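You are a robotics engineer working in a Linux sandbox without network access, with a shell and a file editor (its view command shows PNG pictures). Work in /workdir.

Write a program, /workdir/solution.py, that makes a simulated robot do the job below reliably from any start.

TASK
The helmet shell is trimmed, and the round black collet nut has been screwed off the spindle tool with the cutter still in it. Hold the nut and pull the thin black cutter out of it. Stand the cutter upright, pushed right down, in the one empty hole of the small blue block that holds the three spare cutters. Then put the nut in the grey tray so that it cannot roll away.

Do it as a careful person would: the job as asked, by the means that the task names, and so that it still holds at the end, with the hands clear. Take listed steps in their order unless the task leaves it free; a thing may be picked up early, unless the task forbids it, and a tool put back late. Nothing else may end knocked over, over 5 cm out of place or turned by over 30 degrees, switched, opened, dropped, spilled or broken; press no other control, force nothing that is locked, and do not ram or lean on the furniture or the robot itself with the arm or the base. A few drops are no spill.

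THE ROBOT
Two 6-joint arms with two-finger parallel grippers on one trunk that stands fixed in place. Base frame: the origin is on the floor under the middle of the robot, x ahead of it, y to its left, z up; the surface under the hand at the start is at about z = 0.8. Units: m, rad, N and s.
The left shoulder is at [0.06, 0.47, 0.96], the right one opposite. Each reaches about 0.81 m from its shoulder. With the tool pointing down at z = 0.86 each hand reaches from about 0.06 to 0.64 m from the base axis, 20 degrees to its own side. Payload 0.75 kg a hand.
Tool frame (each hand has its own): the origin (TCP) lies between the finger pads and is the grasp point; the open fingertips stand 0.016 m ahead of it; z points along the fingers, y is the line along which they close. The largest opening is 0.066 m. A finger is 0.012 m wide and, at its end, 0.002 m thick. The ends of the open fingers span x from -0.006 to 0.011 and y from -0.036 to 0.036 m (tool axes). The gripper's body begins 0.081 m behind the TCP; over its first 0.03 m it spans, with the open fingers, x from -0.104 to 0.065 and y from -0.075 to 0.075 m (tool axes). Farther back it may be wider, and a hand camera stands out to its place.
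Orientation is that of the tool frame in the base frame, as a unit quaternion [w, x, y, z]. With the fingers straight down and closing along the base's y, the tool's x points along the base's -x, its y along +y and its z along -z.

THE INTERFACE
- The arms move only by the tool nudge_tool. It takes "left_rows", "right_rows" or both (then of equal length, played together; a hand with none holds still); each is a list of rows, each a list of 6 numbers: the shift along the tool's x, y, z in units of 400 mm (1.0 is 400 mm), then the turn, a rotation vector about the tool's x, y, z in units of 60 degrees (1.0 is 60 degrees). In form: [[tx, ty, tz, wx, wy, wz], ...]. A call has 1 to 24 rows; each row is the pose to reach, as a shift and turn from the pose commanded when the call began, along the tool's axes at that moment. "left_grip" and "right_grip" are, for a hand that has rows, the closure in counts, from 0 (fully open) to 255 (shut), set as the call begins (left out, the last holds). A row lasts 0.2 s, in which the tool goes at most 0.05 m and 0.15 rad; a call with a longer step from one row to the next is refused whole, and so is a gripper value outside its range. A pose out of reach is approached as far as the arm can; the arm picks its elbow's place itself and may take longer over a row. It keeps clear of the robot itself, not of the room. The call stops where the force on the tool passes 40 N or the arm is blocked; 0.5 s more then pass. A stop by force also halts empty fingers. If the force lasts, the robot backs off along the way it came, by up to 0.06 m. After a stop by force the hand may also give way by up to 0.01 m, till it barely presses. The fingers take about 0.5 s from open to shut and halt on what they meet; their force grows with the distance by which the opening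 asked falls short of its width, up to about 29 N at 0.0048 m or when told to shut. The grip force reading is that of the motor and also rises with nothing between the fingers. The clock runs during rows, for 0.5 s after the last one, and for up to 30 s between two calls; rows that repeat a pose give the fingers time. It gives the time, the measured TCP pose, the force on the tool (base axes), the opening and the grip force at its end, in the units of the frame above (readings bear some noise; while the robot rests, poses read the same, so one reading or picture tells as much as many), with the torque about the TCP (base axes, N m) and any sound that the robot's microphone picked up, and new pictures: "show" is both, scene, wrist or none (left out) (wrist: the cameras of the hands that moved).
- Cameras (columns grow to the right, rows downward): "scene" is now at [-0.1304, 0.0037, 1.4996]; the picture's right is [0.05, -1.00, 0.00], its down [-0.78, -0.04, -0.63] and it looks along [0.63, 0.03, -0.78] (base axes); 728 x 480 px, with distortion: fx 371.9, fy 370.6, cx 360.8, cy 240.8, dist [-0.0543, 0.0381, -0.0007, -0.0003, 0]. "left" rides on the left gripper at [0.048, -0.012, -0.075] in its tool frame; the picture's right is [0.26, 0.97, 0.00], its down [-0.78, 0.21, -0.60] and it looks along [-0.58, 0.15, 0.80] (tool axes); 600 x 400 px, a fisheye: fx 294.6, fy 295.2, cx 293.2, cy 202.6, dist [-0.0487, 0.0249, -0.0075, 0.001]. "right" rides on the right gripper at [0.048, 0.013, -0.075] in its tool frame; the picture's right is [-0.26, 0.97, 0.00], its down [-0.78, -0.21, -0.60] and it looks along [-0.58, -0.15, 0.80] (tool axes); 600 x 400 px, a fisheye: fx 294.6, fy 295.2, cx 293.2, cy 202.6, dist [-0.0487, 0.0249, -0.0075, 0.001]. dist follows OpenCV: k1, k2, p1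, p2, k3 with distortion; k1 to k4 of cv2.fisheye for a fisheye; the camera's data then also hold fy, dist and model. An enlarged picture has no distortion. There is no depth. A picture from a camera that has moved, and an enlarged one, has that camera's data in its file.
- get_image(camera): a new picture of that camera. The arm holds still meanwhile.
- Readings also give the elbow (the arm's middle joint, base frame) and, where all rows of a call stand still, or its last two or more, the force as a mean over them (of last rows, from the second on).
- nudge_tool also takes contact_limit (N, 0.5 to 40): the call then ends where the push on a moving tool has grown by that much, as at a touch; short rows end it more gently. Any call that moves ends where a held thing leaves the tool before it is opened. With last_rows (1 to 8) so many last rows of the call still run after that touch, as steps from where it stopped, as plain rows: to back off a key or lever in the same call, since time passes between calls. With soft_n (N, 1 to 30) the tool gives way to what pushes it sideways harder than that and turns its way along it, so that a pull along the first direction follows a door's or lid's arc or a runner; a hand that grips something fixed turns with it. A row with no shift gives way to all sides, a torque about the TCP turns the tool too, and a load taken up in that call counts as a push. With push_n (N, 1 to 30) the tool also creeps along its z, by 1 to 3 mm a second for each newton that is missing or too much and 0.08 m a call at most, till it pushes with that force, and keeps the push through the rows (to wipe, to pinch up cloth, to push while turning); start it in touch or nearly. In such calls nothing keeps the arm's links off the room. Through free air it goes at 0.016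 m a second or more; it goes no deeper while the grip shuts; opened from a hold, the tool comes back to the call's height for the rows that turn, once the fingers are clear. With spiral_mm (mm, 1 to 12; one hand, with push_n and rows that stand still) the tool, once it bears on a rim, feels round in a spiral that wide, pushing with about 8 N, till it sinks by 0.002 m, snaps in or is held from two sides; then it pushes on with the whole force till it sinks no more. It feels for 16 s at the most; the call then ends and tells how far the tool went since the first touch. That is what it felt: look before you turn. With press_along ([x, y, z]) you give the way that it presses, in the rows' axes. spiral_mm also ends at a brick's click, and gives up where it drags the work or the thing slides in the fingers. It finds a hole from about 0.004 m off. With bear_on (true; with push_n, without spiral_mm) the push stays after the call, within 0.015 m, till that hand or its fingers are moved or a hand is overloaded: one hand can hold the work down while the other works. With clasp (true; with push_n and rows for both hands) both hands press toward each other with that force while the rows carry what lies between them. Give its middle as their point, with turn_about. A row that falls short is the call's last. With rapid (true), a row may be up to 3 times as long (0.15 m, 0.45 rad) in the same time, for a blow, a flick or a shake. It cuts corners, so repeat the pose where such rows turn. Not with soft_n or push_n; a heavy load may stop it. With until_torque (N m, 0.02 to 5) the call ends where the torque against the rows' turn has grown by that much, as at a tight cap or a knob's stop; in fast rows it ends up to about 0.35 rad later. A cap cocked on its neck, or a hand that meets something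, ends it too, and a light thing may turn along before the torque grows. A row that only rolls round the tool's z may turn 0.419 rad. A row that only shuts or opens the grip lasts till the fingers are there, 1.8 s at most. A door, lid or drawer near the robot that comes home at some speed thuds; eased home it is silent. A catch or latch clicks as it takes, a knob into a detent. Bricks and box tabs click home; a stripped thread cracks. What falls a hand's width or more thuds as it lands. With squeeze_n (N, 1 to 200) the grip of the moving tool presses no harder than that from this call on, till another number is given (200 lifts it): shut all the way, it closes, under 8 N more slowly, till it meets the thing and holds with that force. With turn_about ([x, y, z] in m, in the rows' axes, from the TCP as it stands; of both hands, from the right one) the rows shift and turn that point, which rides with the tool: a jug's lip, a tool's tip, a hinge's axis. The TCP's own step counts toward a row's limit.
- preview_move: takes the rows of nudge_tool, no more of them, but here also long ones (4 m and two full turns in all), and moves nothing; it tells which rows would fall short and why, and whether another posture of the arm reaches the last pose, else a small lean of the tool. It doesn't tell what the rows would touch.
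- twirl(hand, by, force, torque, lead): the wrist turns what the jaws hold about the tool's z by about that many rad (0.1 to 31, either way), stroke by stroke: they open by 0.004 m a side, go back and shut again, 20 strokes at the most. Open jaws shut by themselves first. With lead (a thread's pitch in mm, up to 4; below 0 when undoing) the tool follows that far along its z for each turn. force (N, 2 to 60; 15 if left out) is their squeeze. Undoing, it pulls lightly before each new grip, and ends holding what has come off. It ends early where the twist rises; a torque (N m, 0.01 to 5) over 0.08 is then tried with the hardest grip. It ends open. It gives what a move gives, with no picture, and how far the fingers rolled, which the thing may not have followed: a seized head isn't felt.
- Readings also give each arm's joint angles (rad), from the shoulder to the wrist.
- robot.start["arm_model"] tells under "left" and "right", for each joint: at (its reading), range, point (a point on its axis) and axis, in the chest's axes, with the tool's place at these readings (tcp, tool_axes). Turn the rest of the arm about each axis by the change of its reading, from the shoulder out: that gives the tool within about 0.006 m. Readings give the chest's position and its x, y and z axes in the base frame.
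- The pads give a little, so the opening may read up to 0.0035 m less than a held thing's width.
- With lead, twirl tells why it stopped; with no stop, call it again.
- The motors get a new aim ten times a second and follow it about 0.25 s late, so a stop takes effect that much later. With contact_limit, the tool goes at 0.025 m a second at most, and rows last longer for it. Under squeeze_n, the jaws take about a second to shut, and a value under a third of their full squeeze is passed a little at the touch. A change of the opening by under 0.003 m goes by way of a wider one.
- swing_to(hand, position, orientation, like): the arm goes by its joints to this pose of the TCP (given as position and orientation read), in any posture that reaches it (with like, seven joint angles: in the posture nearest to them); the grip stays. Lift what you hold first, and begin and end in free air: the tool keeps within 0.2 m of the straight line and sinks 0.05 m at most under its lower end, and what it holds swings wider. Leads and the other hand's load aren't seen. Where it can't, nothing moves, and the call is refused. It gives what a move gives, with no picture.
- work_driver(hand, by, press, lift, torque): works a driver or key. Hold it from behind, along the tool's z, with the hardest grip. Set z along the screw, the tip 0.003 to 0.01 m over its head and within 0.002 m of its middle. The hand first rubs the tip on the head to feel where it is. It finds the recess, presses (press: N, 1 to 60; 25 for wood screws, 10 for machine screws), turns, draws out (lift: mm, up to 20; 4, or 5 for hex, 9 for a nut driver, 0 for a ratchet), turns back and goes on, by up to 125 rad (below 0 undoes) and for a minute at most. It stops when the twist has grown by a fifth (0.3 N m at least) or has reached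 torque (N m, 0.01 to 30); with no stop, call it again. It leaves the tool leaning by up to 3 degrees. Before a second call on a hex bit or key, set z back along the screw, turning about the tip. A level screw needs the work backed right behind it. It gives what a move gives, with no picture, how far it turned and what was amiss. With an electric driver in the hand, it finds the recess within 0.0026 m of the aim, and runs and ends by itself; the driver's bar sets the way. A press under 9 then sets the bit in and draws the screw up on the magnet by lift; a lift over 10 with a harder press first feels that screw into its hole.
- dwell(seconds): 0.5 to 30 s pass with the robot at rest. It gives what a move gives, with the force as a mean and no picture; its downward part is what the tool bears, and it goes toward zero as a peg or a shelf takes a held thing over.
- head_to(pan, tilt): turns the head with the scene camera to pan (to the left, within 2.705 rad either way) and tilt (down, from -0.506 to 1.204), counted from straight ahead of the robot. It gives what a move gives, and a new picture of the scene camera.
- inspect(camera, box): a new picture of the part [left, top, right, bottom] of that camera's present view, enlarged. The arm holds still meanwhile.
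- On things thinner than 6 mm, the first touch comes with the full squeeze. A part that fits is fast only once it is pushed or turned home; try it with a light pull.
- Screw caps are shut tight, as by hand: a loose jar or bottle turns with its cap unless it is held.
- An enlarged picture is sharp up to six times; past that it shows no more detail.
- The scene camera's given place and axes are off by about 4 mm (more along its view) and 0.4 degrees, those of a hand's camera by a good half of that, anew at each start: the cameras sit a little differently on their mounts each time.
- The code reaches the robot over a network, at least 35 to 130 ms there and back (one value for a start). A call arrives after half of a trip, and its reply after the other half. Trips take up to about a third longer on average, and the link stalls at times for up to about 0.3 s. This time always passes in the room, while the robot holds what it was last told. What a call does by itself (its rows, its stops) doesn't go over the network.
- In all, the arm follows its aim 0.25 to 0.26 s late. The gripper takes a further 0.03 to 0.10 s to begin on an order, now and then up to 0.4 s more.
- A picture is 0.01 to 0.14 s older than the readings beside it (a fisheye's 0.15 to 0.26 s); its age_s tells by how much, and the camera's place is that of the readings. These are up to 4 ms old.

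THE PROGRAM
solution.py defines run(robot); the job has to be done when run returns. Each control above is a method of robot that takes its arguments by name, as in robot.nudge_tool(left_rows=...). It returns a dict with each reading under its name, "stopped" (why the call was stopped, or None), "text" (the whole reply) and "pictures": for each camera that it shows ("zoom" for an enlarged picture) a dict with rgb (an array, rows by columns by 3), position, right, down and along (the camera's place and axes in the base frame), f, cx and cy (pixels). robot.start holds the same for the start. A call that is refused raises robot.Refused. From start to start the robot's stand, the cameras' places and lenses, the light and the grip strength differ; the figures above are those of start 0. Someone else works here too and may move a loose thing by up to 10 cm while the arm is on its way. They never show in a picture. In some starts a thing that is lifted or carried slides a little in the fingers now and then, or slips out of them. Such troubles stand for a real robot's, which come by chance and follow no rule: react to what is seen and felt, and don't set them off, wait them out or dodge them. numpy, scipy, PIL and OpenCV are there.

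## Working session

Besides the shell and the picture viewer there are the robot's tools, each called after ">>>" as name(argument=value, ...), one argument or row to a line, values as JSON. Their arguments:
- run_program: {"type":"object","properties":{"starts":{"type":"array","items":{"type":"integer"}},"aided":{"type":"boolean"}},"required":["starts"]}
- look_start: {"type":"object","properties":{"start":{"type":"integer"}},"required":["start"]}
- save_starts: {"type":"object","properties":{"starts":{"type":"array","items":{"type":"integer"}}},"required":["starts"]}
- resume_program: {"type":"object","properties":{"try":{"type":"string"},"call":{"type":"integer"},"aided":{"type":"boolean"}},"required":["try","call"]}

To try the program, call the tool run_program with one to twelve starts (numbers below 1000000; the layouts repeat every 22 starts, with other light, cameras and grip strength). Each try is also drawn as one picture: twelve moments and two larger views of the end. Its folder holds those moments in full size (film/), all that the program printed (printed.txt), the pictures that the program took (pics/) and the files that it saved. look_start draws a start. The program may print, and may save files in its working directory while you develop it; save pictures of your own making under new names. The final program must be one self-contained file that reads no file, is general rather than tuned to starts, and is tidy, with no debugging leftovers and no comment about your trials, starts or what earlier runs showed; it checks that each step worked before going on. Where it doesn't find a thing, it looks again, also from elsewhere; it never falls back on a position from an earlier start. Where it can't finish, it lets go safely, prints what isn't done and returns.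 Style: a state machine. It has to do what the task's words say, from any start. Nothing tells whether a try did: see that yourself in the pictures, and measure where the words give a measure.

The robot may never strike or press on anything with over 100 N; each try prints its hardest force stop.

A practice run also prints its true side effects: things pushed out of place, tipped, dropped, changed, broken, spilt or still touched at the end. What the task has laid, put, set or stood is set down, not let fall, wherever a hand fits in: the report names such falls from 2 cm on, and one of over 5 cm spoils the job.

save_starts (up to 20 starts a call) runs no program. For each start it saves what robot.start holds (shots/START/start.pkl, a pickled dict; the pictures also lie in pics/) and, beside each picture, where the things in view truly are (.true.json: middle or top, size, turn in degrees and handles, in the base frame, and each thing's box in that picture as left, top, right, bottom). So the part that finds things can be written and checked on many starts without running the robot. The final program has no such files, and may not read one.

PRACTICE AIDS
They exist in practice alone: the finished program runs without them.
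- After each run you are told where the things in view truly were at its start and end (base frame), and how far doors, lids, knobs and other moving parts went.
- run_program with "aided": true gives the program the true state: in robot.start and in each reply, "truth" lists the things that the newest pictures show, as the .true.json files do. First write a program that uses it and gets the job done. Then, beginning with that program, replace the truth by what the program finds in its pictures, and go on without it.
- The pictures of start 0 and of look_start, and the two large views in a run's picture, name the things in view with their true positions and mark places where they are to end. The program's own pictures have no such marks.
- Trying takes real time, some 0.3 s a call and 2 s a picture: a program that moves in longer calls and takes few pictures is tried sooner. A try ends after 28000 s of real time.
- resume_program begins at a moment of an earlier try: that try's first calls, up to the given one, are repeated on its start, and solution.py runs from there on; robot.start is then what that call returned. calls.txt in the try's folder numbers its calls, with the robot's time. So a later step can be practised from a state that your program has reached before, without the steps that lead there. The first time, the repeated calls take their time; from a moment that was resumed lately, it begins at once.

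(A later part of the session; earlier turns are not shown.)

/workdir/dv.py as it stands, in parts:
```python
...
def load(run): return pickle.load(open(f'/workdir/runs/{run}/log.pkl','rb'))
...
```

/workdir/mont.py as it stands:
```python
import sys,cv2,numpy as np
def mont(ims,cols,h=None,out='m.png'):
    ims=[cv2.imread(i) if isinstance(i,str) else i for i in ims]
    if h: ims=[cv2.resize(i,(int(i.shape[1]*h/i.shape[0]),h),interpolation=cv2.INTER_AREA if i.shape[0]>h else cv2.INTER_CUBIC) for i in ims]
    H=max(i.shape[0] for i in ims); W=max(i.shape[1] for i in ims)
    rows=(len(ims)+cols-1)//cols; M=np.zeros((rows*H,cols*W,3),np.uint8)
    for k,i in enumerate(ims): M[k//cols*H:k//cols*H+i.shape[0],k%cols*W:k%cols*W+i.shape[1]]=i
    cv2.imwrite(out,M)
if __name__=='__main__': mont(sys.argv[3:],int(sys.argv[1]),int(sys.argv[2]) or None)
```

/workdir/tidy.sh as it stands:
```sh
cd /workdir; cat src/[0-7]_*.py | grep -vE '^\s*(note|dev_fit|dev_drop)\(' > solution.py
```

View /workdir/m_moved.png

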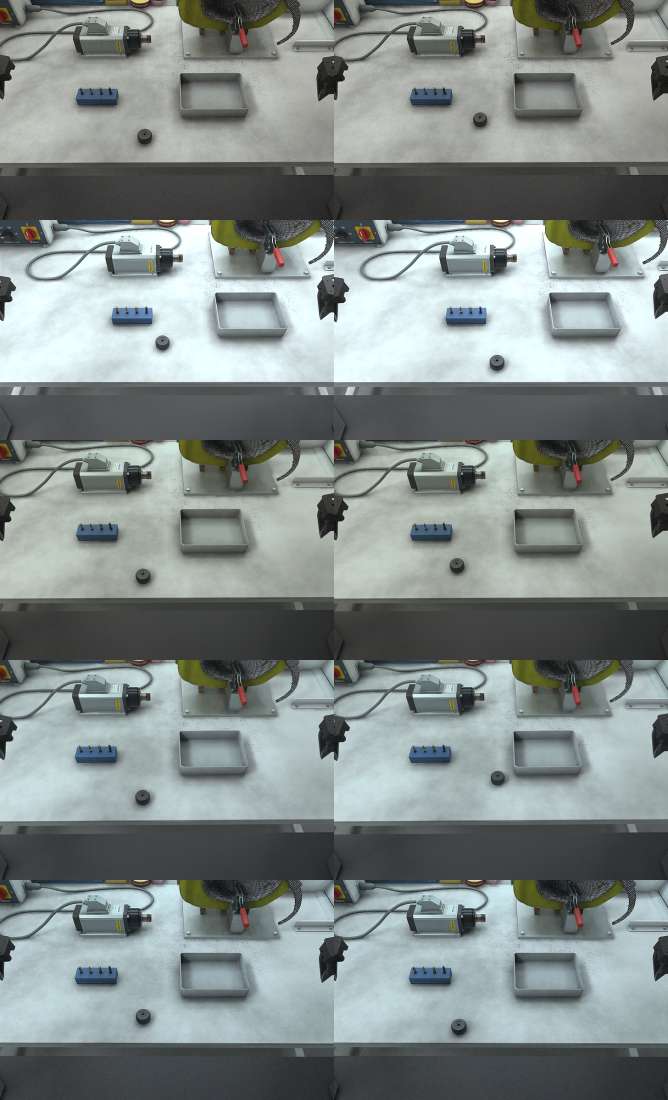

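View /workdir/m_end.png

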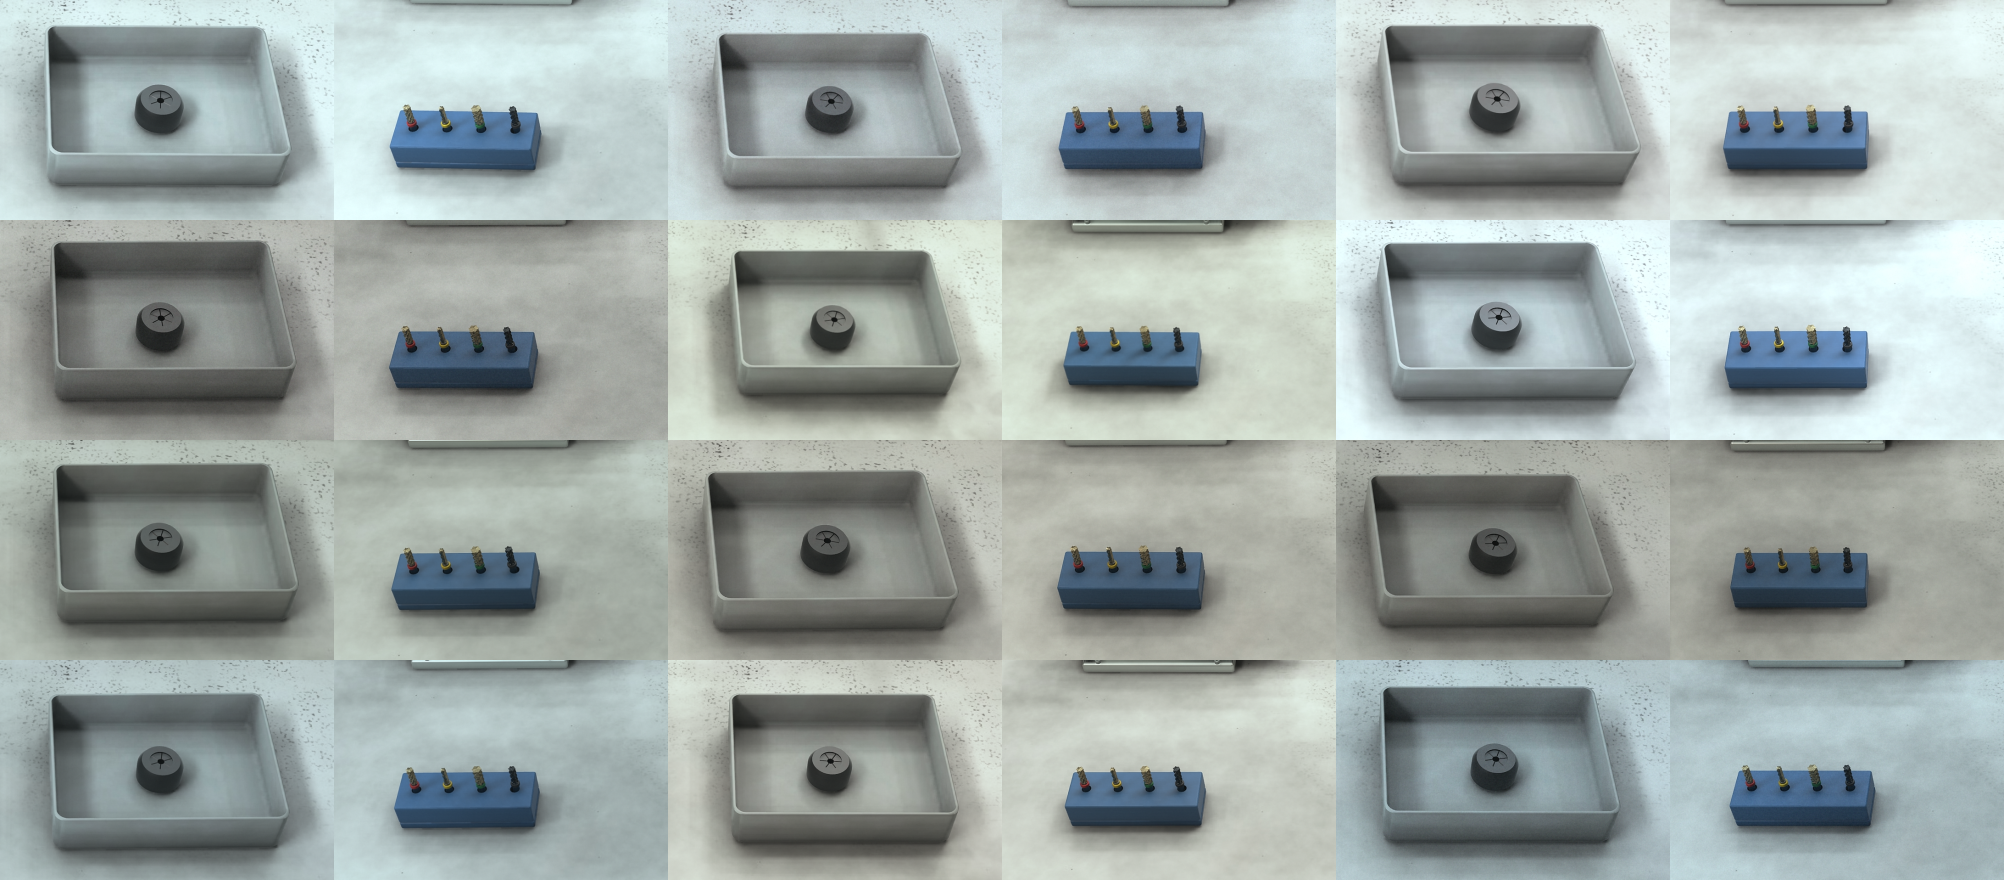

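>>> run_program(
  starts=[61,62,63,64,65,66,67,68,69,70,71,72],
)

```text
start 61: the program ran to its end; ended at 197 s after 122 calls; force stops 0; side effects: none; picture: runs/027_start61/film.png
truly, at the start (base frame, m): collet nut middle [0.47, 0.05, 0.812], turned -90.0 degrees; black router burr middle [0.47, 0.05, 0.839], turned -90.0 degrees; fourth burr stand hole top [0.45, 0.175, 0.808], turned -90.0 degrees; scrap tray middle [0.45, -0.14, 0.822], turned -90.0 degrees; thick router burr middle [0.45, 0.205, 0.833], turned -90.0 degrees; slim router burr middle [0.45, 0.235, 0.833], turned -90.0 degrees; medium router burr middle [0.45, 0.265, 0.833], turned -90.0 degrees; burr stand middle [0.45, 0.22, 0.815], turned -90.0 degrees; toggle clamp lever middle [0.629, -0.247, 0.917], turned to -0.0 degrees (shut 0.0, open 62.0)
truly, at the end (base frame, m): collet nut middle [0.453, -0.132, 0.816], turned 158.0 degrees; black router burr middle [0.451, 0.174, 0.833], turned -77.0 degrees; fourth burr stand hole top [0.451, 0.175, 0.808], turned -90.0 degrees; scrap tray middle [0.451, -0.139, 0.822], turned -90.0 degrees; medium router burr middle [0.45, 0.265, 0.833], turned -90.0 degrees; slim router burr middle [0.45, 0.235, 0.833], turned -90.0 degrees; thick router burr middle [0.451, 0.205, 0.833], turned -90.0 degrees; burr stand middle [0.451, 0.22, 0.815], turned -90.0 degrees; toggle clamp lever middle [0.629, -0.247, 0.917], turned to -0.0 degrees (shut 0.0, open 62.0)
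truly, parts that move: toggle clamp lever turns from 0 (shut) to 62 (open) degrees: -0 at the start, -0 to -0 on the way, -0 at the end; toggle clamp arm turns from -1 (shut) to 100 (open) degrees: 0 at the start, 0 to 0 on the way, 0 at the end
Done: the cutter stands in the block and the nut stands in the tray.

start 62: the program ran to its end; ended at 238 s after 154 calls; force stops 0; side effects: none; picture: runs/027_start62/film.png
truly, at the start (base frame, m): collet nut middle [0.47, 0.05, 0.812], turned -90.0 degrees; black router burr middle [0.47, 0.05, 0.839], turned -90.0 degrees; fourth burr stand hole top [0.45, 0.175, 0.808], turned -90.0 degrees; scrap tray middle [0.45, -0.14, 0.822], turned -90.0 degrees; thick router burr middle [0.45, 0.205, 0.833], turned -90.0 degrees; slim router burr middle [0.45, 0.235, 0.833], turned -90.0 degrees; burr stand middle [0.45, 0.22, 0.815], turned -90.0 degrees; medium router burr middle [0.45, 0.265, 0.833], turned -90.0 degrees; toggle clamp lever middle [0.629, -0.247, 0.917], turned to -0.0 degrees (shut 0.0, open 62.0); spindle tool middle [0.69, 0.191, 0.867], turned 0.0 degrees
truly, at the end (base frame, m): collet nut middle [0.453, -0.138, 0.816], turned -176.0 degrees; black router burr middle [0.448, 0.175, 0.833], turned -88.0 degrees; fourth burr stand hole top [0.449, 0.176, 0.808], turned -91.0 degrees; scrap tray middle [0.452, -0.138, 0.822], turned -90.0 degrees; medium router burr middle [0.45, 0.265, 0.833], turned -91.0 degrees; slim router burr middle [0.449, 0.235, 0.833], turned -91.0 degrees; thick router burr middle [0.449, 0.205, 0.833], turned -91.0 degrees; burr stand middle [0.449, 0.221, 0.815], turned -91.0 degrees; toggle clamp lever middle [0.629, -0.247,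 0.917], turned to -0.0 degrees (shut 0.0, open 62.0)
truly, parts that move: toggle clamp lever turns from 0 (shut) to 62 (open) degrees: -0 at the start, -0 to -0 on the way, -0 at the end; toggle clamp arm turns from -1 (shut) to 100 (open) degrees: 0 at the start, 0 to 0 on the way, 0 at the end
Setback in stow_nut: the nut is not where it was seen.
Done: the cutter stands in the block and the nut stands in the tray.

start 63: the program ran to its end; ended at 192 s after 124 calls; force stops 0; side effects: none; picture: runs/027_start63/film.png
truly, at the start (base frame, m): collet nut middle [0.47, 0.05, 0.812], turned -90.0 degrees; black router burr middle [0.47, 0.05, 0.839], turned -90.0 degrees; fourth burr stand hole top [0.45, 0.175, 0.808], turned -90.0 degrees; scrap tray middle [0.45, -0.14, 0.822], turned -90.0 degrees; thick router burr middle [0.45, 0.205, 0.833], turned -90.0 degrees; slim router burr middle [0.45, 0.235, 0.833], turned -90.0 degrees; medium router burr middle [0.45, 0.265, 0.833], turned -90.0 degrees; burr stand middle [0.45, 0.22, 0.815], turned -90.0 degrees; toggle clamp lever middle [0.629, -0.247, 0.917], turned to -0.0 degrees (shut 0.0, open 62.0); spindle tool middle [0.69, 0.191, 0.867], turned 0.0 degrees
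truly, at the end (base frame, m): collet nut middle [0.451, -0.133, 0.816], turned 149.0 degrees; black router burr middle [0.448, 0.175, 0.833], turned -91.0 degrees; fourth burr stand hole top [0.45, 0.175, 0.808], turned -90.0 degrees; scrap tray middle [0.451, -0.139, 0.822], turned -90.0 degrees; medium router burr middle [0.45, 0.265, 0.833], turned -90.0 degrees; slim router burr middle [0.45, 0.235, 0.833], turned -90.0 degrees; thick router burr middle [0.45, 0.205, 0.833], turned -90.0 degrees; burr stand middle [0.45, 0.22, 0.815], turned -90.0 degrees; toggle clamp lever middle [0.629, -0.247, 0.917], turned to -0.0 degrees (shut 0.0, open 62.0)
truly, parts that move: toggle clamp lever turns from 0 (shut) to 62 (open) degrees: -0 at the start, -0 to -0 on the way, -0 at the end; toggle clamp arm turns from -1 (shut) to 100 (open) degrees: 0 at the start, 0 to 0 on the way, 0 at the end
Done: the cutter stands in the block and the nut stands in the tray.

start 64: the program ran to its end; ended at 182 s after 119 calls; force stops 0; side effects: none; picture: runs/027_start64/film.png
truly, at the start (base frame, m): collet nut middle [0.47, 0.05, 0.812], turned -90.0 degrees; black router burr middle [0.47, 0.05, 0.839], turned -90.0 degrees; fourth burr stand hole top [0.45, 0.175, 0.808], turned -90.0 degrees; scrap tray middle [0.45, -0.14, 0.822], turned -90.0 degrees; thick router burr middle [0.45, 0.205, 0.833], turned -90.0 degrees; slim router burr middle [0.45, 0.235, 0.833], turned -90.0 degrees; medium router burr middle [0.45, 0.265, 0.833], turned -90.0 degrees; burr stand middle [0.45, 0.22, 0.815], turned -90.0 degrees; toggle clamp lever middle [0.629, -0.247, 0.917], turned to -0.0 degrees (shut 0.0, open 62.0); spindle tool middle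 [0.69, 0.191, 0.867], turned 0.0 degrees
truly, at the end (base frame, m): collet nut middle [0.449, -0.132, 0.816], turned 147.0 degrees; black router burr middle [0.449, 0.176, 0.833], turned -77.0 degrees; fourth burr stand hole top [0.45, 0.175, 0.808], turned -90.0 degrees; scrap tray middle [0.45, -0.14, 0.822], turned -90.0 degrees; medium router burr middle [0.45, 0.265, 0.833], turned -90.0 degrees; slim router burr middle [0.45, 0.235, 0.833], turned -90.0 degrees; thick router burr middle [0.45, 0.205, 0.833], turned -90.0 degrees; burr stand middle [0.45, 0.22, 0.815], turned -90.0 degrees; toggle clamp lever middle [0.629, -0.247, 0.917], turned to -0.0 degrees (shut 0.0, open 62.0)
truly, parts that move: toggle clamp lever turns from 0 (shut) to 62 (open) degrees: -0 at the start, -0 to -0 on the way, -0 at the end; toggle clamp arm turns from -1 (shut) to 100 (open) degrees: 0 at the start, 0 to 0 on the way, 0 at the end
Done: the cutter stands in the block and the nut stands in the tray.

start 65: the program ran to its end; ended at 225 s after 141 calls; force stops 0; side effects: none; picture: runs/027_start65/film.png
truly, at the start (base frame, m): collet nut middle [0.47, 0.05, 0.812], turned -90.0 degrees; black router burr middle [0.47, 0.05, 0.839], turned -90.0 degrees; fourth burr stand hole top [0.45, 0.175, 0.808], turned -90.0 degrees; scrap tray middle [0.45, -0.14, 0.822], turned -90.0 degrees; thick router burr middle [0.45, 0.205, 0.833], turned -90.0 degrees; toggle clamp lever middle [0.629, -0.247, 0.917], turned to -0.0 degrees (shut 0.0, open 62.0); slim router burr middle [0.45, 0.235, 0.833], turned -90.0 degrees; burr stand middle [0.45, 0.22, 0.815], turned -90.0 degrees; medium router burr middle [0.45, 0.265, 0.833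], turned -90.0 degrees
truly, at the end (base frame, m): collet nut middle [0.451, -0.137, 0.816], turned 154.0 degrees; black router burr middle [0.45, 0.173, 0.833], turned -85.0 degrees; fourth burr stand hole top [0.45, 0.174, 0.808], turned -90.0 degrees; scrap tray middle [0.45, -0.14, 0.822], turned -90.0 degrees; medium router burr middle [0.45, 0.264, 0.833], turned -90.0 degrees; slim router burr middle [0.45, 0.234, 0.833], turned -90.0 degrees; thick router burr middle [0.45, 0.204, 0.833], turned -90.0 degrees; burr stand middle [0.45, 0.219, 0.815], turned -90.0 degrees; toggle clamp lever middle [0.629, -0.247, 0.917], turned to -0.0 degrees (shut 0.0, open 62.0)
truly, parts that move: toggle clamp lever turns from 0 (shut) to 62 (open) degrees: -0 at the start, -0 to -0 on the way, -0 at the end; toggle clamp arm turns from -1 (shut) to 100 (open) degrees: 0 at the start, 0 to 0 on the way, 0 at the end
Setback in stow_nut: the right arm was stopped: stopped in row 5 (right hand): the held thing left the tool; the commanded pose is now the measured one.
Done: the cutter stands in the block and the nut stands in the tray.

start 66: the program ran to its end; ended at 191 s after 121 calls; force stops 0; side effects: none; picture: runs/027_start66/film.png
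truly, at the start (base frame, m): collet nut middle [0.47, 0.0, 0.812], turned -90.0 degrees; black router burr middle [0.47, 0.0, 0.839], turned -90.0 degrees; fourth burr stand hole top [0.45, 0.125, 0.808], turned -90.0 degrees; scrap tray middle [0.45, -0.19, 0.822], turned -90.0 degrees; thick router burr middle [0.45, 0.155, 0.833], turned -90.0 degrees; slim router burr middle [0.45, 0.185, 0.833], turned -90.0 degrees; medium router burr middle [0.45, 0.215, 0.833], turned -90.0 degrees; burr stand middle [0.45, 0.17, 0.815], turned -90.0 degrees; toggle clamp lever middle [0.629, -0.297, 0.917], turned to -0.0 degrees (shut 0.0, open 62.0)
truly, at the end (base frame, m): collet nut middle [0.453, -0.184, 0.816], turned -67.0 degrees; black router burr middle [0.45, 0.125, 0.833], turned 37.0 degrees; fourth burr stand hole top [0.45, 0.125, 0.808], turned -90.0 degrees; scrap tray middle [0.452, -0.188, 0.822], turned -90.0 degrees; medium router burr middle [0.45, 0.215, 0.833], turned -90.0 degrees; slim router burr middle [0.45, 0.185, 0.833], turned -90.0 degrees; thick router burr middle [0.45, 0.155, 0.833], turned -90.0 degrees; burr stand middle [0.45, 0.17, 0.815], turned -90.0 degrees; toggle clamp lever middle [0.629, -0.297, 0.917], turned to -0.0 degrees (shut 0.0, open 62.0)
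truly, parts that move: toggle clamp lever turns from 0 (shut) to 62 (open) degrees: -0 at the start, -0 to -0 on the way, -0 at the end; toggle clamp arm turns from -1 (shut) to 100 (open) degrees: 0 at the start, 0 to 0 on the way, 0 at the end
Done: the cutter stands in the block and the nut stands in the tray.

start 67: the program ran to its end; ended at 191 s after 122 calls; force stops 0; side effects: none; picture: runs/027_start67/film.png
truly, at the start (base frame, m): collet nut middle [0.47, -0.05, 0.812], turned -90.0 degrees; black router burr middle [0.47, -0.05, 0.839], turned -90.0 degrees; fourth burr stand hole top [0.45, 0.075, 0.808], turned -90.0 degrees; scrap tray middle [0.45, -0.24, 0.822], turned -90.0 degrees; thick router burr middle [0.45, 0.105, 0.833], turned -90.0 degrees; slim router burr middle [0.45, 0.135, 0.833], turned -90.0 degrees; medium router burr middle [0.45, 0.165, 0.833], turned -90.0 degrees; toggle clamp lever middle [0.629, -0.347, 0.917], turned to -0.0 degrees (shut 0.0, open 62.0); burr stand middle [0.45, 0.12, 0.815], turned -90.0 degrees; toggle clamp arm middle [0.768, -0.347, 0.916], turned to 0.0 degrees (shut -1.0, open 100.0)
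truly, at the end (base frame, m): collet nut middle [0.449, -0.236, 0.816], turned -103.0 degrees; black router burr middle [0.45, 0.076, 0.833], turned -27.0 degrees; fourth burr stand hole top [0.45, 0.075, 0.808], turned -90.0 degrees; scrap tray middle [0.452, -0.24, 0.822], turned -90.0 degrees; medium router burr middle [0.45, 0.165, 0.833], turned -90.0 degrees; slim router burr middle [0.45, 0.135, 0.833], turned -90.0 degrees; toggle clamp lever middle [0.629, -0.347, 0.917], turned to -0.0 degrees (shut 0.0, open 62.0); thick router burr middle [0.45, 0.105, 0.833], turned -90.0 degrees; burr stand middle [0.45, 0.12, 0.815], turned -90.0 degrees
truly, parts that move: toggle clamp lever turns from 0 (shut) to 62 (open) degrees: -0 at the start, -0 to -0 on the way, -0 at the end; toggle clamp arm turns from -1 (shut) to 100 (open) degrees: 0 at the start, 0 to 0 on the way, 0 at the end
Done: the cutter stands in the block and the nut stands in the tray.

start 68: the program ran to its end; ended at 191 s after 122 calls; force stops 0; side effects: none; picture: runs/027_start68/film.png
truly, at the start (base frame, m): collet nut middle [0.47, 0.05, 0.812], turned -90.0 degrees; black router burr middle [0.47, 0.05, 0.839], turned -90.0 degrees; fourth burr stand hole top [0.45, 0.175, 0.808], turned -90.0 degrees; scrap tray middle [0.45, -0.14, 0.822], turned -90.0 degrees; thick router burr middle [0.45, 0.205, 0.833], turned -90.0 degrees; slim router burr middle [0.45, 0.235, 0.833], turned -90.0 degrees; medium router burr middle [0.45, 0.265, 0.833], turned -90.0 degrees; burr stand middle [0.45, 0.22, 0.815], turned -90.0 degrees; toggle clamp lever middle [0.629, -0.247, 0.917], turned to -0.0 degrees (shut 0.0, open 62.0)
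truly, at the end (base frame, m): collet nut middle [0.454, -0.132, 0.816], turned 147.0 degrees; black router burr middle [0.449, 0.173, 0.833], turned -90.0 degrees; fourth burr stand hole top [0.45, 0.174, 0.808], turned -90.0 degrees; scrap tray middle [0.451, -0.138, 0.822], turned -90.0 degrees; medium router burr middle [0.45, 0.264, 0.833], turned -90.0 degrees; slim router burr middle [0.45, 0.234, 0.833], turned -90.0 degrees; thick router burr middle [0.45, 0.204, 0.833], turned -90.0 degrees; burr stand middle [0.45, 0.219, 0.815], turned -90.0 degrees; toggle clamp lever middle [0.629, -0.247, 0.917], turned to -0.0 degrees (shut 0.0, open 62.0)
truly, parts that move: toggle clamp lever turns from 0 (shut) to 62 (open) degrees: -0 at the start, -0 to -0 on the way, -0 at the end; toggle clamp arm turns from -1 (shut) to 100 (open) degrees: 0 at the start, 0 to 0 on the way, 0 at the end
Done: the cutter stands in the block and the nut stands in the tray.

start 69: the program ran to its end; ended at 188 s after 121 calls; force stops 0; side effects: none; picture: runs/027_start69/film.png
truly, at the start (base frame, m): collet nut middle [0.47, 0.0, 0.812], turned -90.0 degrees; black router burr middle [0.47, 0.0, 0.839], turned -90.0 degrees; fourth burr stand hole top [0.45, 0.125, 0.808], turned -90.0 degrees; scrap tray middle [0.45, -0.19, 0.822], turned -90.0 degrees; thick router burr middle [0.45, 0.155, 0.833], turned -90.0 degrees; slim router burr middle [0.45, 0.185, 0.833], turned -90.0 degrees; medium router burr middle [0.45, 0.215, 0.833], turned -90.0 degrees; burr stand middle [0.45, 0.17, 0.815], turned -90.0 degrees; toggle clamp lever middle [0.629, -0.297, 0.917], turned to -0.0 degrees (shut 0.0, open 62.0); spindle tool middle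 [0.69, 0.141, 0.867], turned 0.0 degrees
truly, at the end (base frame, m): collet nut middle [0.456, -0.185, 0.816], turned -100.0 degrees; black router burr middle [0.451, 0.122, 0.833], turned -31.0 degrees; fourth burr stand hole top [0.451, 0.122, 0.808], turned -90.0 degrees; scrap tray middle [0.452, -0.189, 0.822], turned -90.0 degrees; medium router burr middle [0.451, 0.212, 0.833], turned -90.0 degrees; slim router burr middle [0.451, 0.182, 0.833], turned -90.0 degrees; thick router burr middle [0.451, 0.152, 0.833], turned -90.0 degrees; burr stand middle [0.451, 0.167, 0.815], turned -90.0 degrees; toggle clamp lever middle [0.629, -0.297, 0.917], turned to -0.0 degrees (shut 0.0, open 62.0)
truly, parts that move: toggle clamp lever turns from 0 (shut) to 62 (open) degrees: -0 at the start, -0 to -0 on the way, -0 at the end; toggle clamp arm turns from -1 (shut) to 100 (open) degrees: 0 at the start, 0 to 0 on the way, 0 at the end
Done: the cutter stands in the block and the nut stands in the tray.

start 70: the program ran to its end; ended at 214 s after 139 calls; force stops 0; side effects: none; picture: runs/027_start70/film.png
truly, at the start (base frame, m): collet nut middle [0.47, -0.05, 0.812], turned -90.0 degrees; black router burr middle [0.47, -0.05, 0.839], turned -90.0 degrees; fourth burr stand hole top [0.45, 0.075, 0.808], turned -90.0 degrees; scrap tray middle [0.45, -0.24, 0.822], turned -90.0 degrees; thick router burr middle [0.45, 0.105, 0.833], turned -90.0 degrees; slim router burr middle [0.45, 0.135, 0.833], turned -90.0 degrees; medium router burr middle [0.45, 0.165, 0.833], turned -90.0 degrees; burr stand middle [0.45, 0.12, 0.815], turned -90.0 degrees; toggle clamp lever middle [0.629, -0.347, 0.917], turned to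 -0.0 degrees (shut 0.0, open 62.0); spindle tool middle [0.69, 0.091, 0.867], turned 0.0 degrees
truly, at the end (base frame, m): collet nut middle [0.453, -0.235, 0.816], turned -127.0 degrees; black router burr middle [0.45, 0.076, 0.833], turned -50.0 degrees; fourth burr stand hole top [0.451, 0.075, 0.808], turned -90.0 degrees; scrap tray middle [0.451, -0.239, 0.822], turned -90.0 degrees; medium router burr middle [0.45, 0.165, 0.833], turned -90.0 degrees; slim router burr middle [0.45, 0.135, 0.833], turned -90.0 degrees; thick router burr middle [0.451, 0.105, 0.833], turned -90.0 degrees; burr stand middle [0.451, 0.12, 0.815], turned -90.0 degrees; toggle clamp lever middle [0.629, -0.347, 0.917], turned to -0.0 degrees (shut 0.0, open 62.0)
truly, parts that move: toggle clamp lever turns from 0 (shut) to 62 (open) degrees: -0 at the start, -0 to -0 on the way, -0 at the end; toggle clamp arm turns from -1 (shut) to 100 (open) degrees: 0 at the start, 0 to 0 on the way, 0 at the end
Setback in fetch_nut: the right arm was stopped: stopped in row 10 (right hand): the held thing left the tool; the commanded pose is now the measured one.
Done: the cutter stands in the block and the nut stands in the tray.

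start 71: the program ran to its end; ended at 217 s after 138 calls; force stops 0; side effects: none; picture: runs/027_start71/film.png
truly, at the start (base frame, m): collet nut middle [0.47, 0.05, 0.812], turned -90.0 degrees; black router burr middle [0.47, 0.05, 0.839], turned -90.0 degrees; fourth burr stand hole top [0.45, 0.175, 0.808], turned -90.0 degrees; scrap tray middle [0.45, -0.14, 0.822], turned -90.0 degrees; thick router burr middle [0.45, 0.205, 0.833], turned -90.0 degrees; slim router burr middle [0.45, 0.235, 0.833], turned -90.0 degrees; burr stand middle [0.45, 0.22, 0.815], turned -90.0 degrees; medium router burr middle [0.45, 0.265, 0.833], turned -90.0 degrees; spindle tool middle [0.69, 0.191, 0.867], turned 0.0 degrees; toggle clamp lever middle [0.629, -0.247, 0.917], turned to -0.0 degrees (shut 0.0, open 62.0)
truly, at the end (base frame, m): collet nut middle [0.447, -0.137, 0.816], turned 156.0 degrees; black router burr middle [0.449, 0.174, 0.833], turned -86.0 degrees; fourth burr stand hole top [0.449, 0.175, 0.808], turned -90.0 degrees; scrap tray middle [0.451, -0.139, 0.822], turned -90.0 degrees; medium router burr middle [0.45, 0.265, 0.833], turned -90.0 degrees; slim router burr middle [0.45, 0.235, 0.833], turned -90.0 degrees; thick router burr middle [0.449, 0.205, 0.833], turned -90.0 degrees; burr stand middle [0.45, 0.22, 0.815], turned -90.0 degrees; toggle clamp lever middle [0.629, -0.247, 0.917], turned to -0.0 degrees (shut 0.0, open 62.0)
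truly, parts that move: toggle clamp lever turns from 0 (shut) to 62 (open) degrees: -0 at the start, -0 to -0 on the way, -0 at the end; toggle clamp arm turns from -1 (shut) to 100 (open) degrees: 0 at the start, 0 to 0 on the way, 0 at the end
Setback in stow_nut: the nut is not where it was seen.
Done: the cutter stands in the block and the nut stands in the tray.

start 72: the program ran to its end; ended at 192 s after 125 calls; force stops 0; side effects: none; picture: runs/027_start72/film.png
truly, at the start (base frame, m): collet nut middle [0.47, 0.0, 0.812], turned -90.0 degrees; black router burr middle [0.47, 0.0, 0.839], turned -90.0 degrees; fourth burr stand hole top [0.45, 0.125, 0.808], turned -90.0 degrees; scrap tray middle [0.45, -0.19, 0.822], turned -90.0 degrees; thick router burr middle [0.45, 0.155, 0.833], turned -90.0 degrees; slim router burr middle [0.45, 0.185, 0.833], turned -90.0 degrees; medium router burr middle [0.45, 0.215, 0.833], turned -90.0 degrees; burr stand middle [0.45, 0.17, 0.815], turned -90.0 degrees; toggle clamp lever middle [0.629, -0.297, 0.917], turned to -0.0 degrees (shut 0.0, open 62.0)
truly, at the end (base frame, m): collet nut middle [0.453, -0.188, 0.816], turned -151.0 degrees; black router burr middle [0.451, 0.125, 0.833], turned -69.0 degrees; fourth burr stand hole top [0.452, 0.124, 0.808], turned -89.0 degrees; scrap tray middle [0.451, -0.189, 0.822], turned -90.0 degrees; medium router burr middle [0.451, 0.214, 0.833], turned -89.0 degrees; slim router burr middle [0.451, 0.184, 0.833], turned -89.0 degrees; thick router burr middle [0.451, 0.154, 0.833], turned -89.0 degrees; burr stand middle [0.451, 0.169, 0.815], turned -89.0 degrees; toggle clamp lever middle [0.629, -0.297, 0.917],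 turned to -0.0 degrees (shut 0.0, open 62.0)
truly, parts that move: toggle clamp lever turns from 0 (shut) to 62 (open) degrees: -0 at the start, -0 to -0 on the way, -0 at the end; toggle clamp arm turns from -1 (shut) to 100 (open) degrees: 0 at the start, 0 to 0 on the way, 0 at the end
Done: the cutter stands in the block and the nut stands in the tray.
```

```bash
cd /workdir && python3 - <<'EOF'
import glob, json, os
from mont import mont
ims=[]
for s in range(61,73):
    z=sorted(glob.glob(f'runs/027_start{s}/pics/*_zoom.png')); ims+=z[-2:]
mont(ims,6,200,'m_end.png')
import numpy as np
rows=[]
for d in sorted(glob.glob('runs/02[67]_start*')):
    seq=''; wide=[]
    for f in sorted(glob.glob(d+'/pics/*_zoom.png')):
        j=json.load(open(f[:-4]+'.json')); p=j['position'] if 'position' in j else j['pos']
        head=p[2]>1.4
        seq+='H' if head else 'h'
        if head: wide.append(f)
    print(d[-2:],seq)
    if d[-2:] in ('62','65','70','71'):
        import cv2
        fs=[(f,json.load(open(f[:-4]+'.json'))['f']) for f in wide]; lo=min(v for _,v in fs)
        w=[f for f,v in fs if v<1.3*lo]; print(len(w)); rows+=w[:6]+[np.zeros((200,300,3),np.uint8)]*(6-len(w[:6]))
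mont(rows,6,220,'m_moved.png')
EOF
```

```text
49 hhHHhhHHhhhhhhhhHHHhhHHHH
50 hhHHhhHHhhhhhhhhHHHhhHHHH
51 hhHHhhHHhhhhhhhhHHHhhHHHH
52 hhHHhhHHhhhhhhhhHHHhhHHHhhHHHH
53 hhHHhhHHhhhhhhhhhHHHhhHHHH
54 hhHHhhHHhhhhhhhhHHHhhHHHhhHHHH
55 hhHHhhHHhhhhhhhhHHHhhHHHhhHHHH
56 hhHHhhHHhhhhhhhhHHHhhHHHH
57 hhHHhhHHhhhhhhhhHHHhhHHHH
58 hhHHhhHHhhhhhhhhHHHhhHHHhhHHHH
59 hhHHhhHHhhhhhhhhHHHhhHHHH
60 hhHHhhHHhhhhhhhhHHHhhHHHhhHHHH
61 hhHHhhHHhhhhhhhhHHHhhHHHH
62 hhHHhhHHhhhhhhhhhhHHHhhHHHhhHHHH
6
63 hhHHhhHHhhhhhhhhHHHhhHHHH
64 hhHHhhHHhhhhhhhhHHHhhHHHH
65 hhHHhhHHhhhhhhhhHHHhhHHHhhHHHH
6
66 hhHHhhHHhhhhhhhhHHHhhHHHH
67 hhHHhhHHhhhhhhhhHHHhhHHHH
68 hhHHhhHHhhhhhhhhHHHhhHHHH
69 hhHHhhHHhhhhhhhhHHHhhHHHH
70 hhHHhhHHhhHHhhhhhhhhHHHhhHHHH
6
71 hhHHhhHHhhhhhhhhHHHhhHHHhhHHHH
6
72 hhHHhhHHhhhhhhhhHHHhhHHHH
```

View /workdir/m_moved.png

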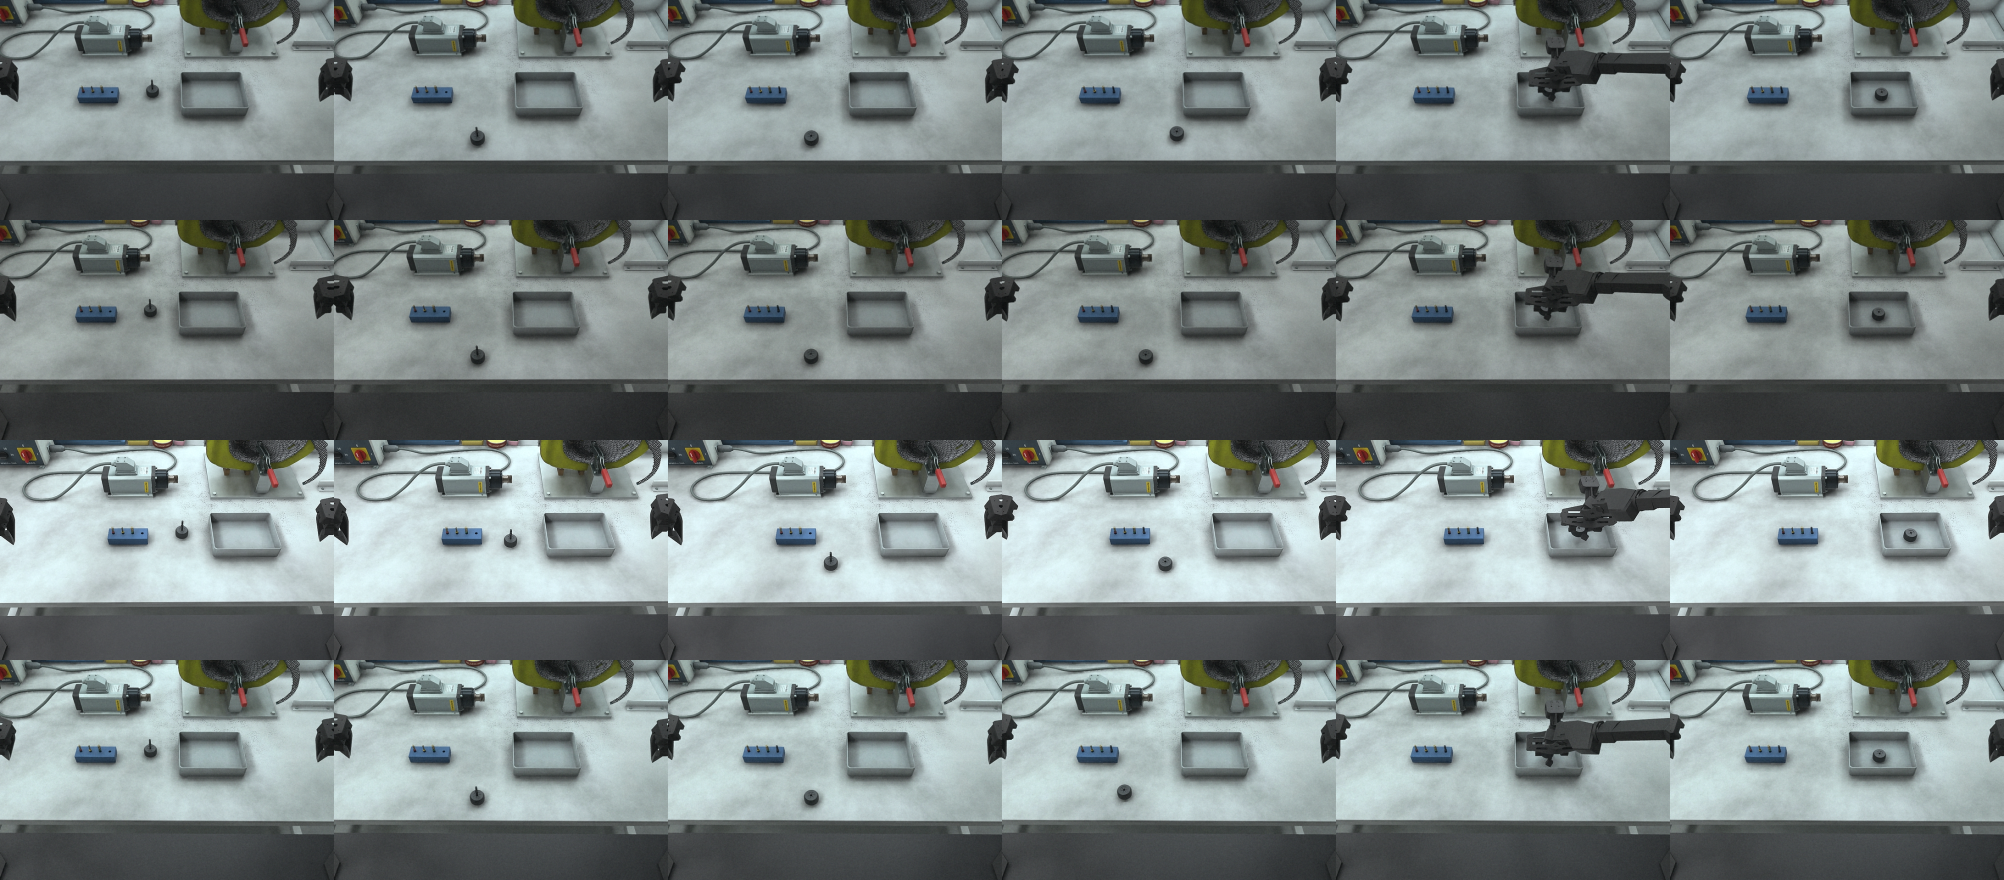

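View /workdir/m_end.png

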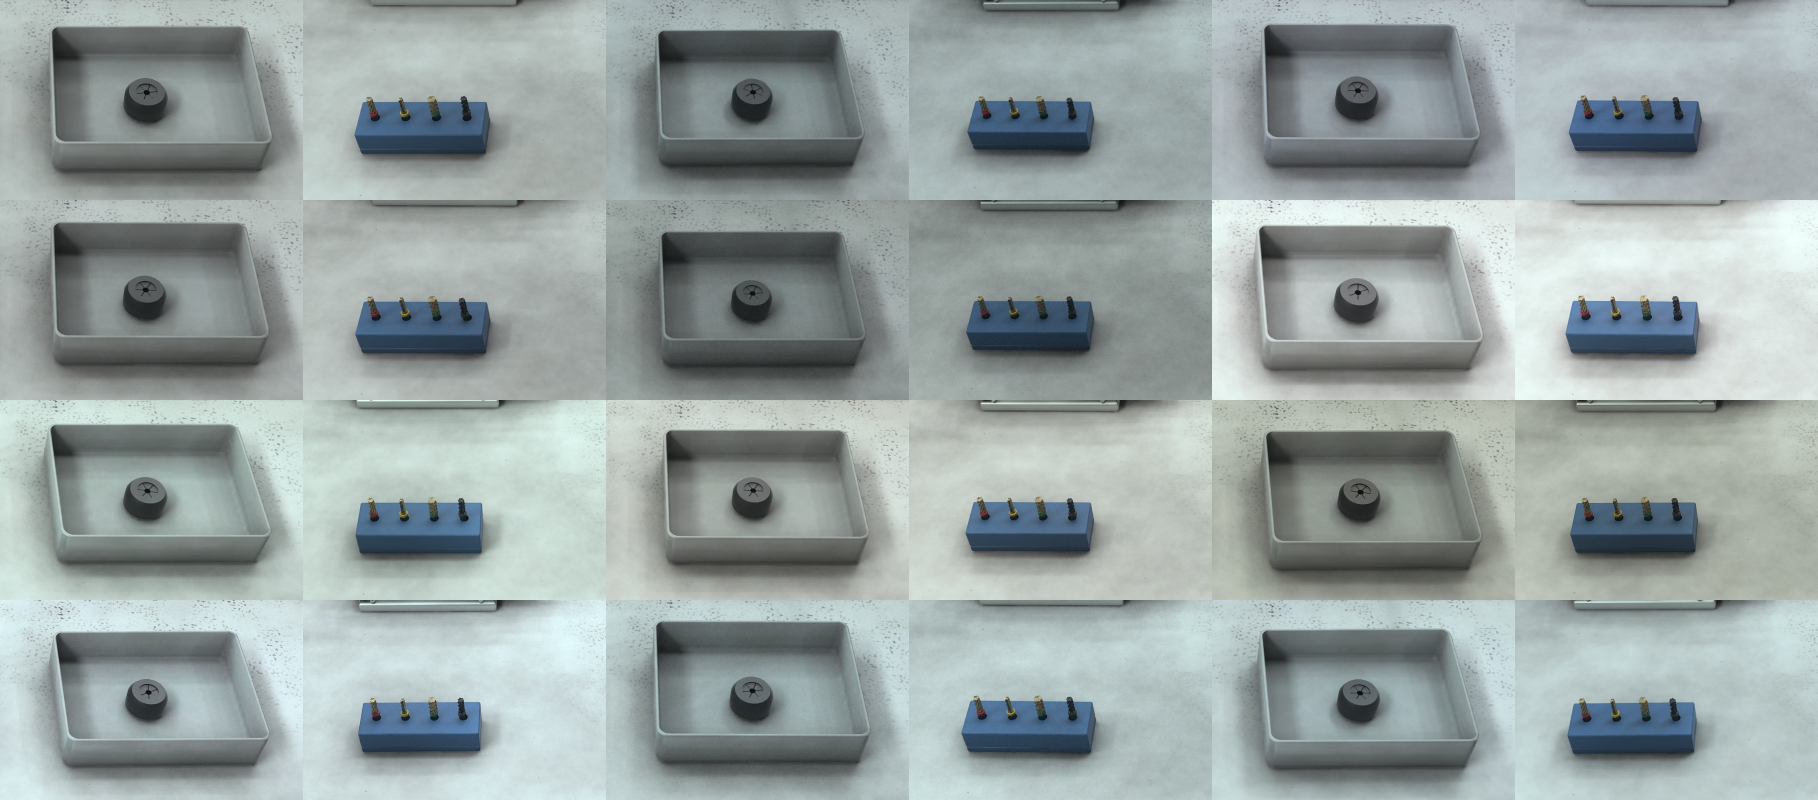

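```bash
cd /workdir && cp solution.py /tmp/ran.py && sh tidy.sh && cmp solution.py /tmp/ran.py && echo same; grep -nE '\bopen\(|pickle|truth|imwrite|imread|note\(|dev_' solution.py; grep -n 'print(' solution.py; tail -20 solution.py
```

```text
same
1416:                print(f"While letting go: {setback}.")
1419:        print("Not done: " + ("; ".join(step for step, done in steps.items() if not done) or "the last check") + ".")
1429:            print(f"Setback in {state.__name__}: {setback}.")
1432:            print("Done: the cutter stands in the block and the nut stands in the tray.")
        steps = {"the cutter does not stand in the block": self.cutter_seated,
                 "the nut does not stand in the tray": self.nut_stowed}
        print("Not done: " + ("; ".join(step for step, done in steps.items() if not done) or "the last check") + ".")


def run(robot):
    job, setbacks = Job(robot), 0
    state = job.prepare
    for _ in range(MOST_STATES):
        try:
            state = state()
        except Setback as setback:
            print(f"Setback in {state.__name__}: {setback}.")
            state, setbacks = job.recover, setbacks + 1
        if state is None:
            print("Done: the cutter stands in the block and the nut stands in the tray.")
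            return
        if setbacks > MOST_SETBACKS:
            break
    job.give_up()
```

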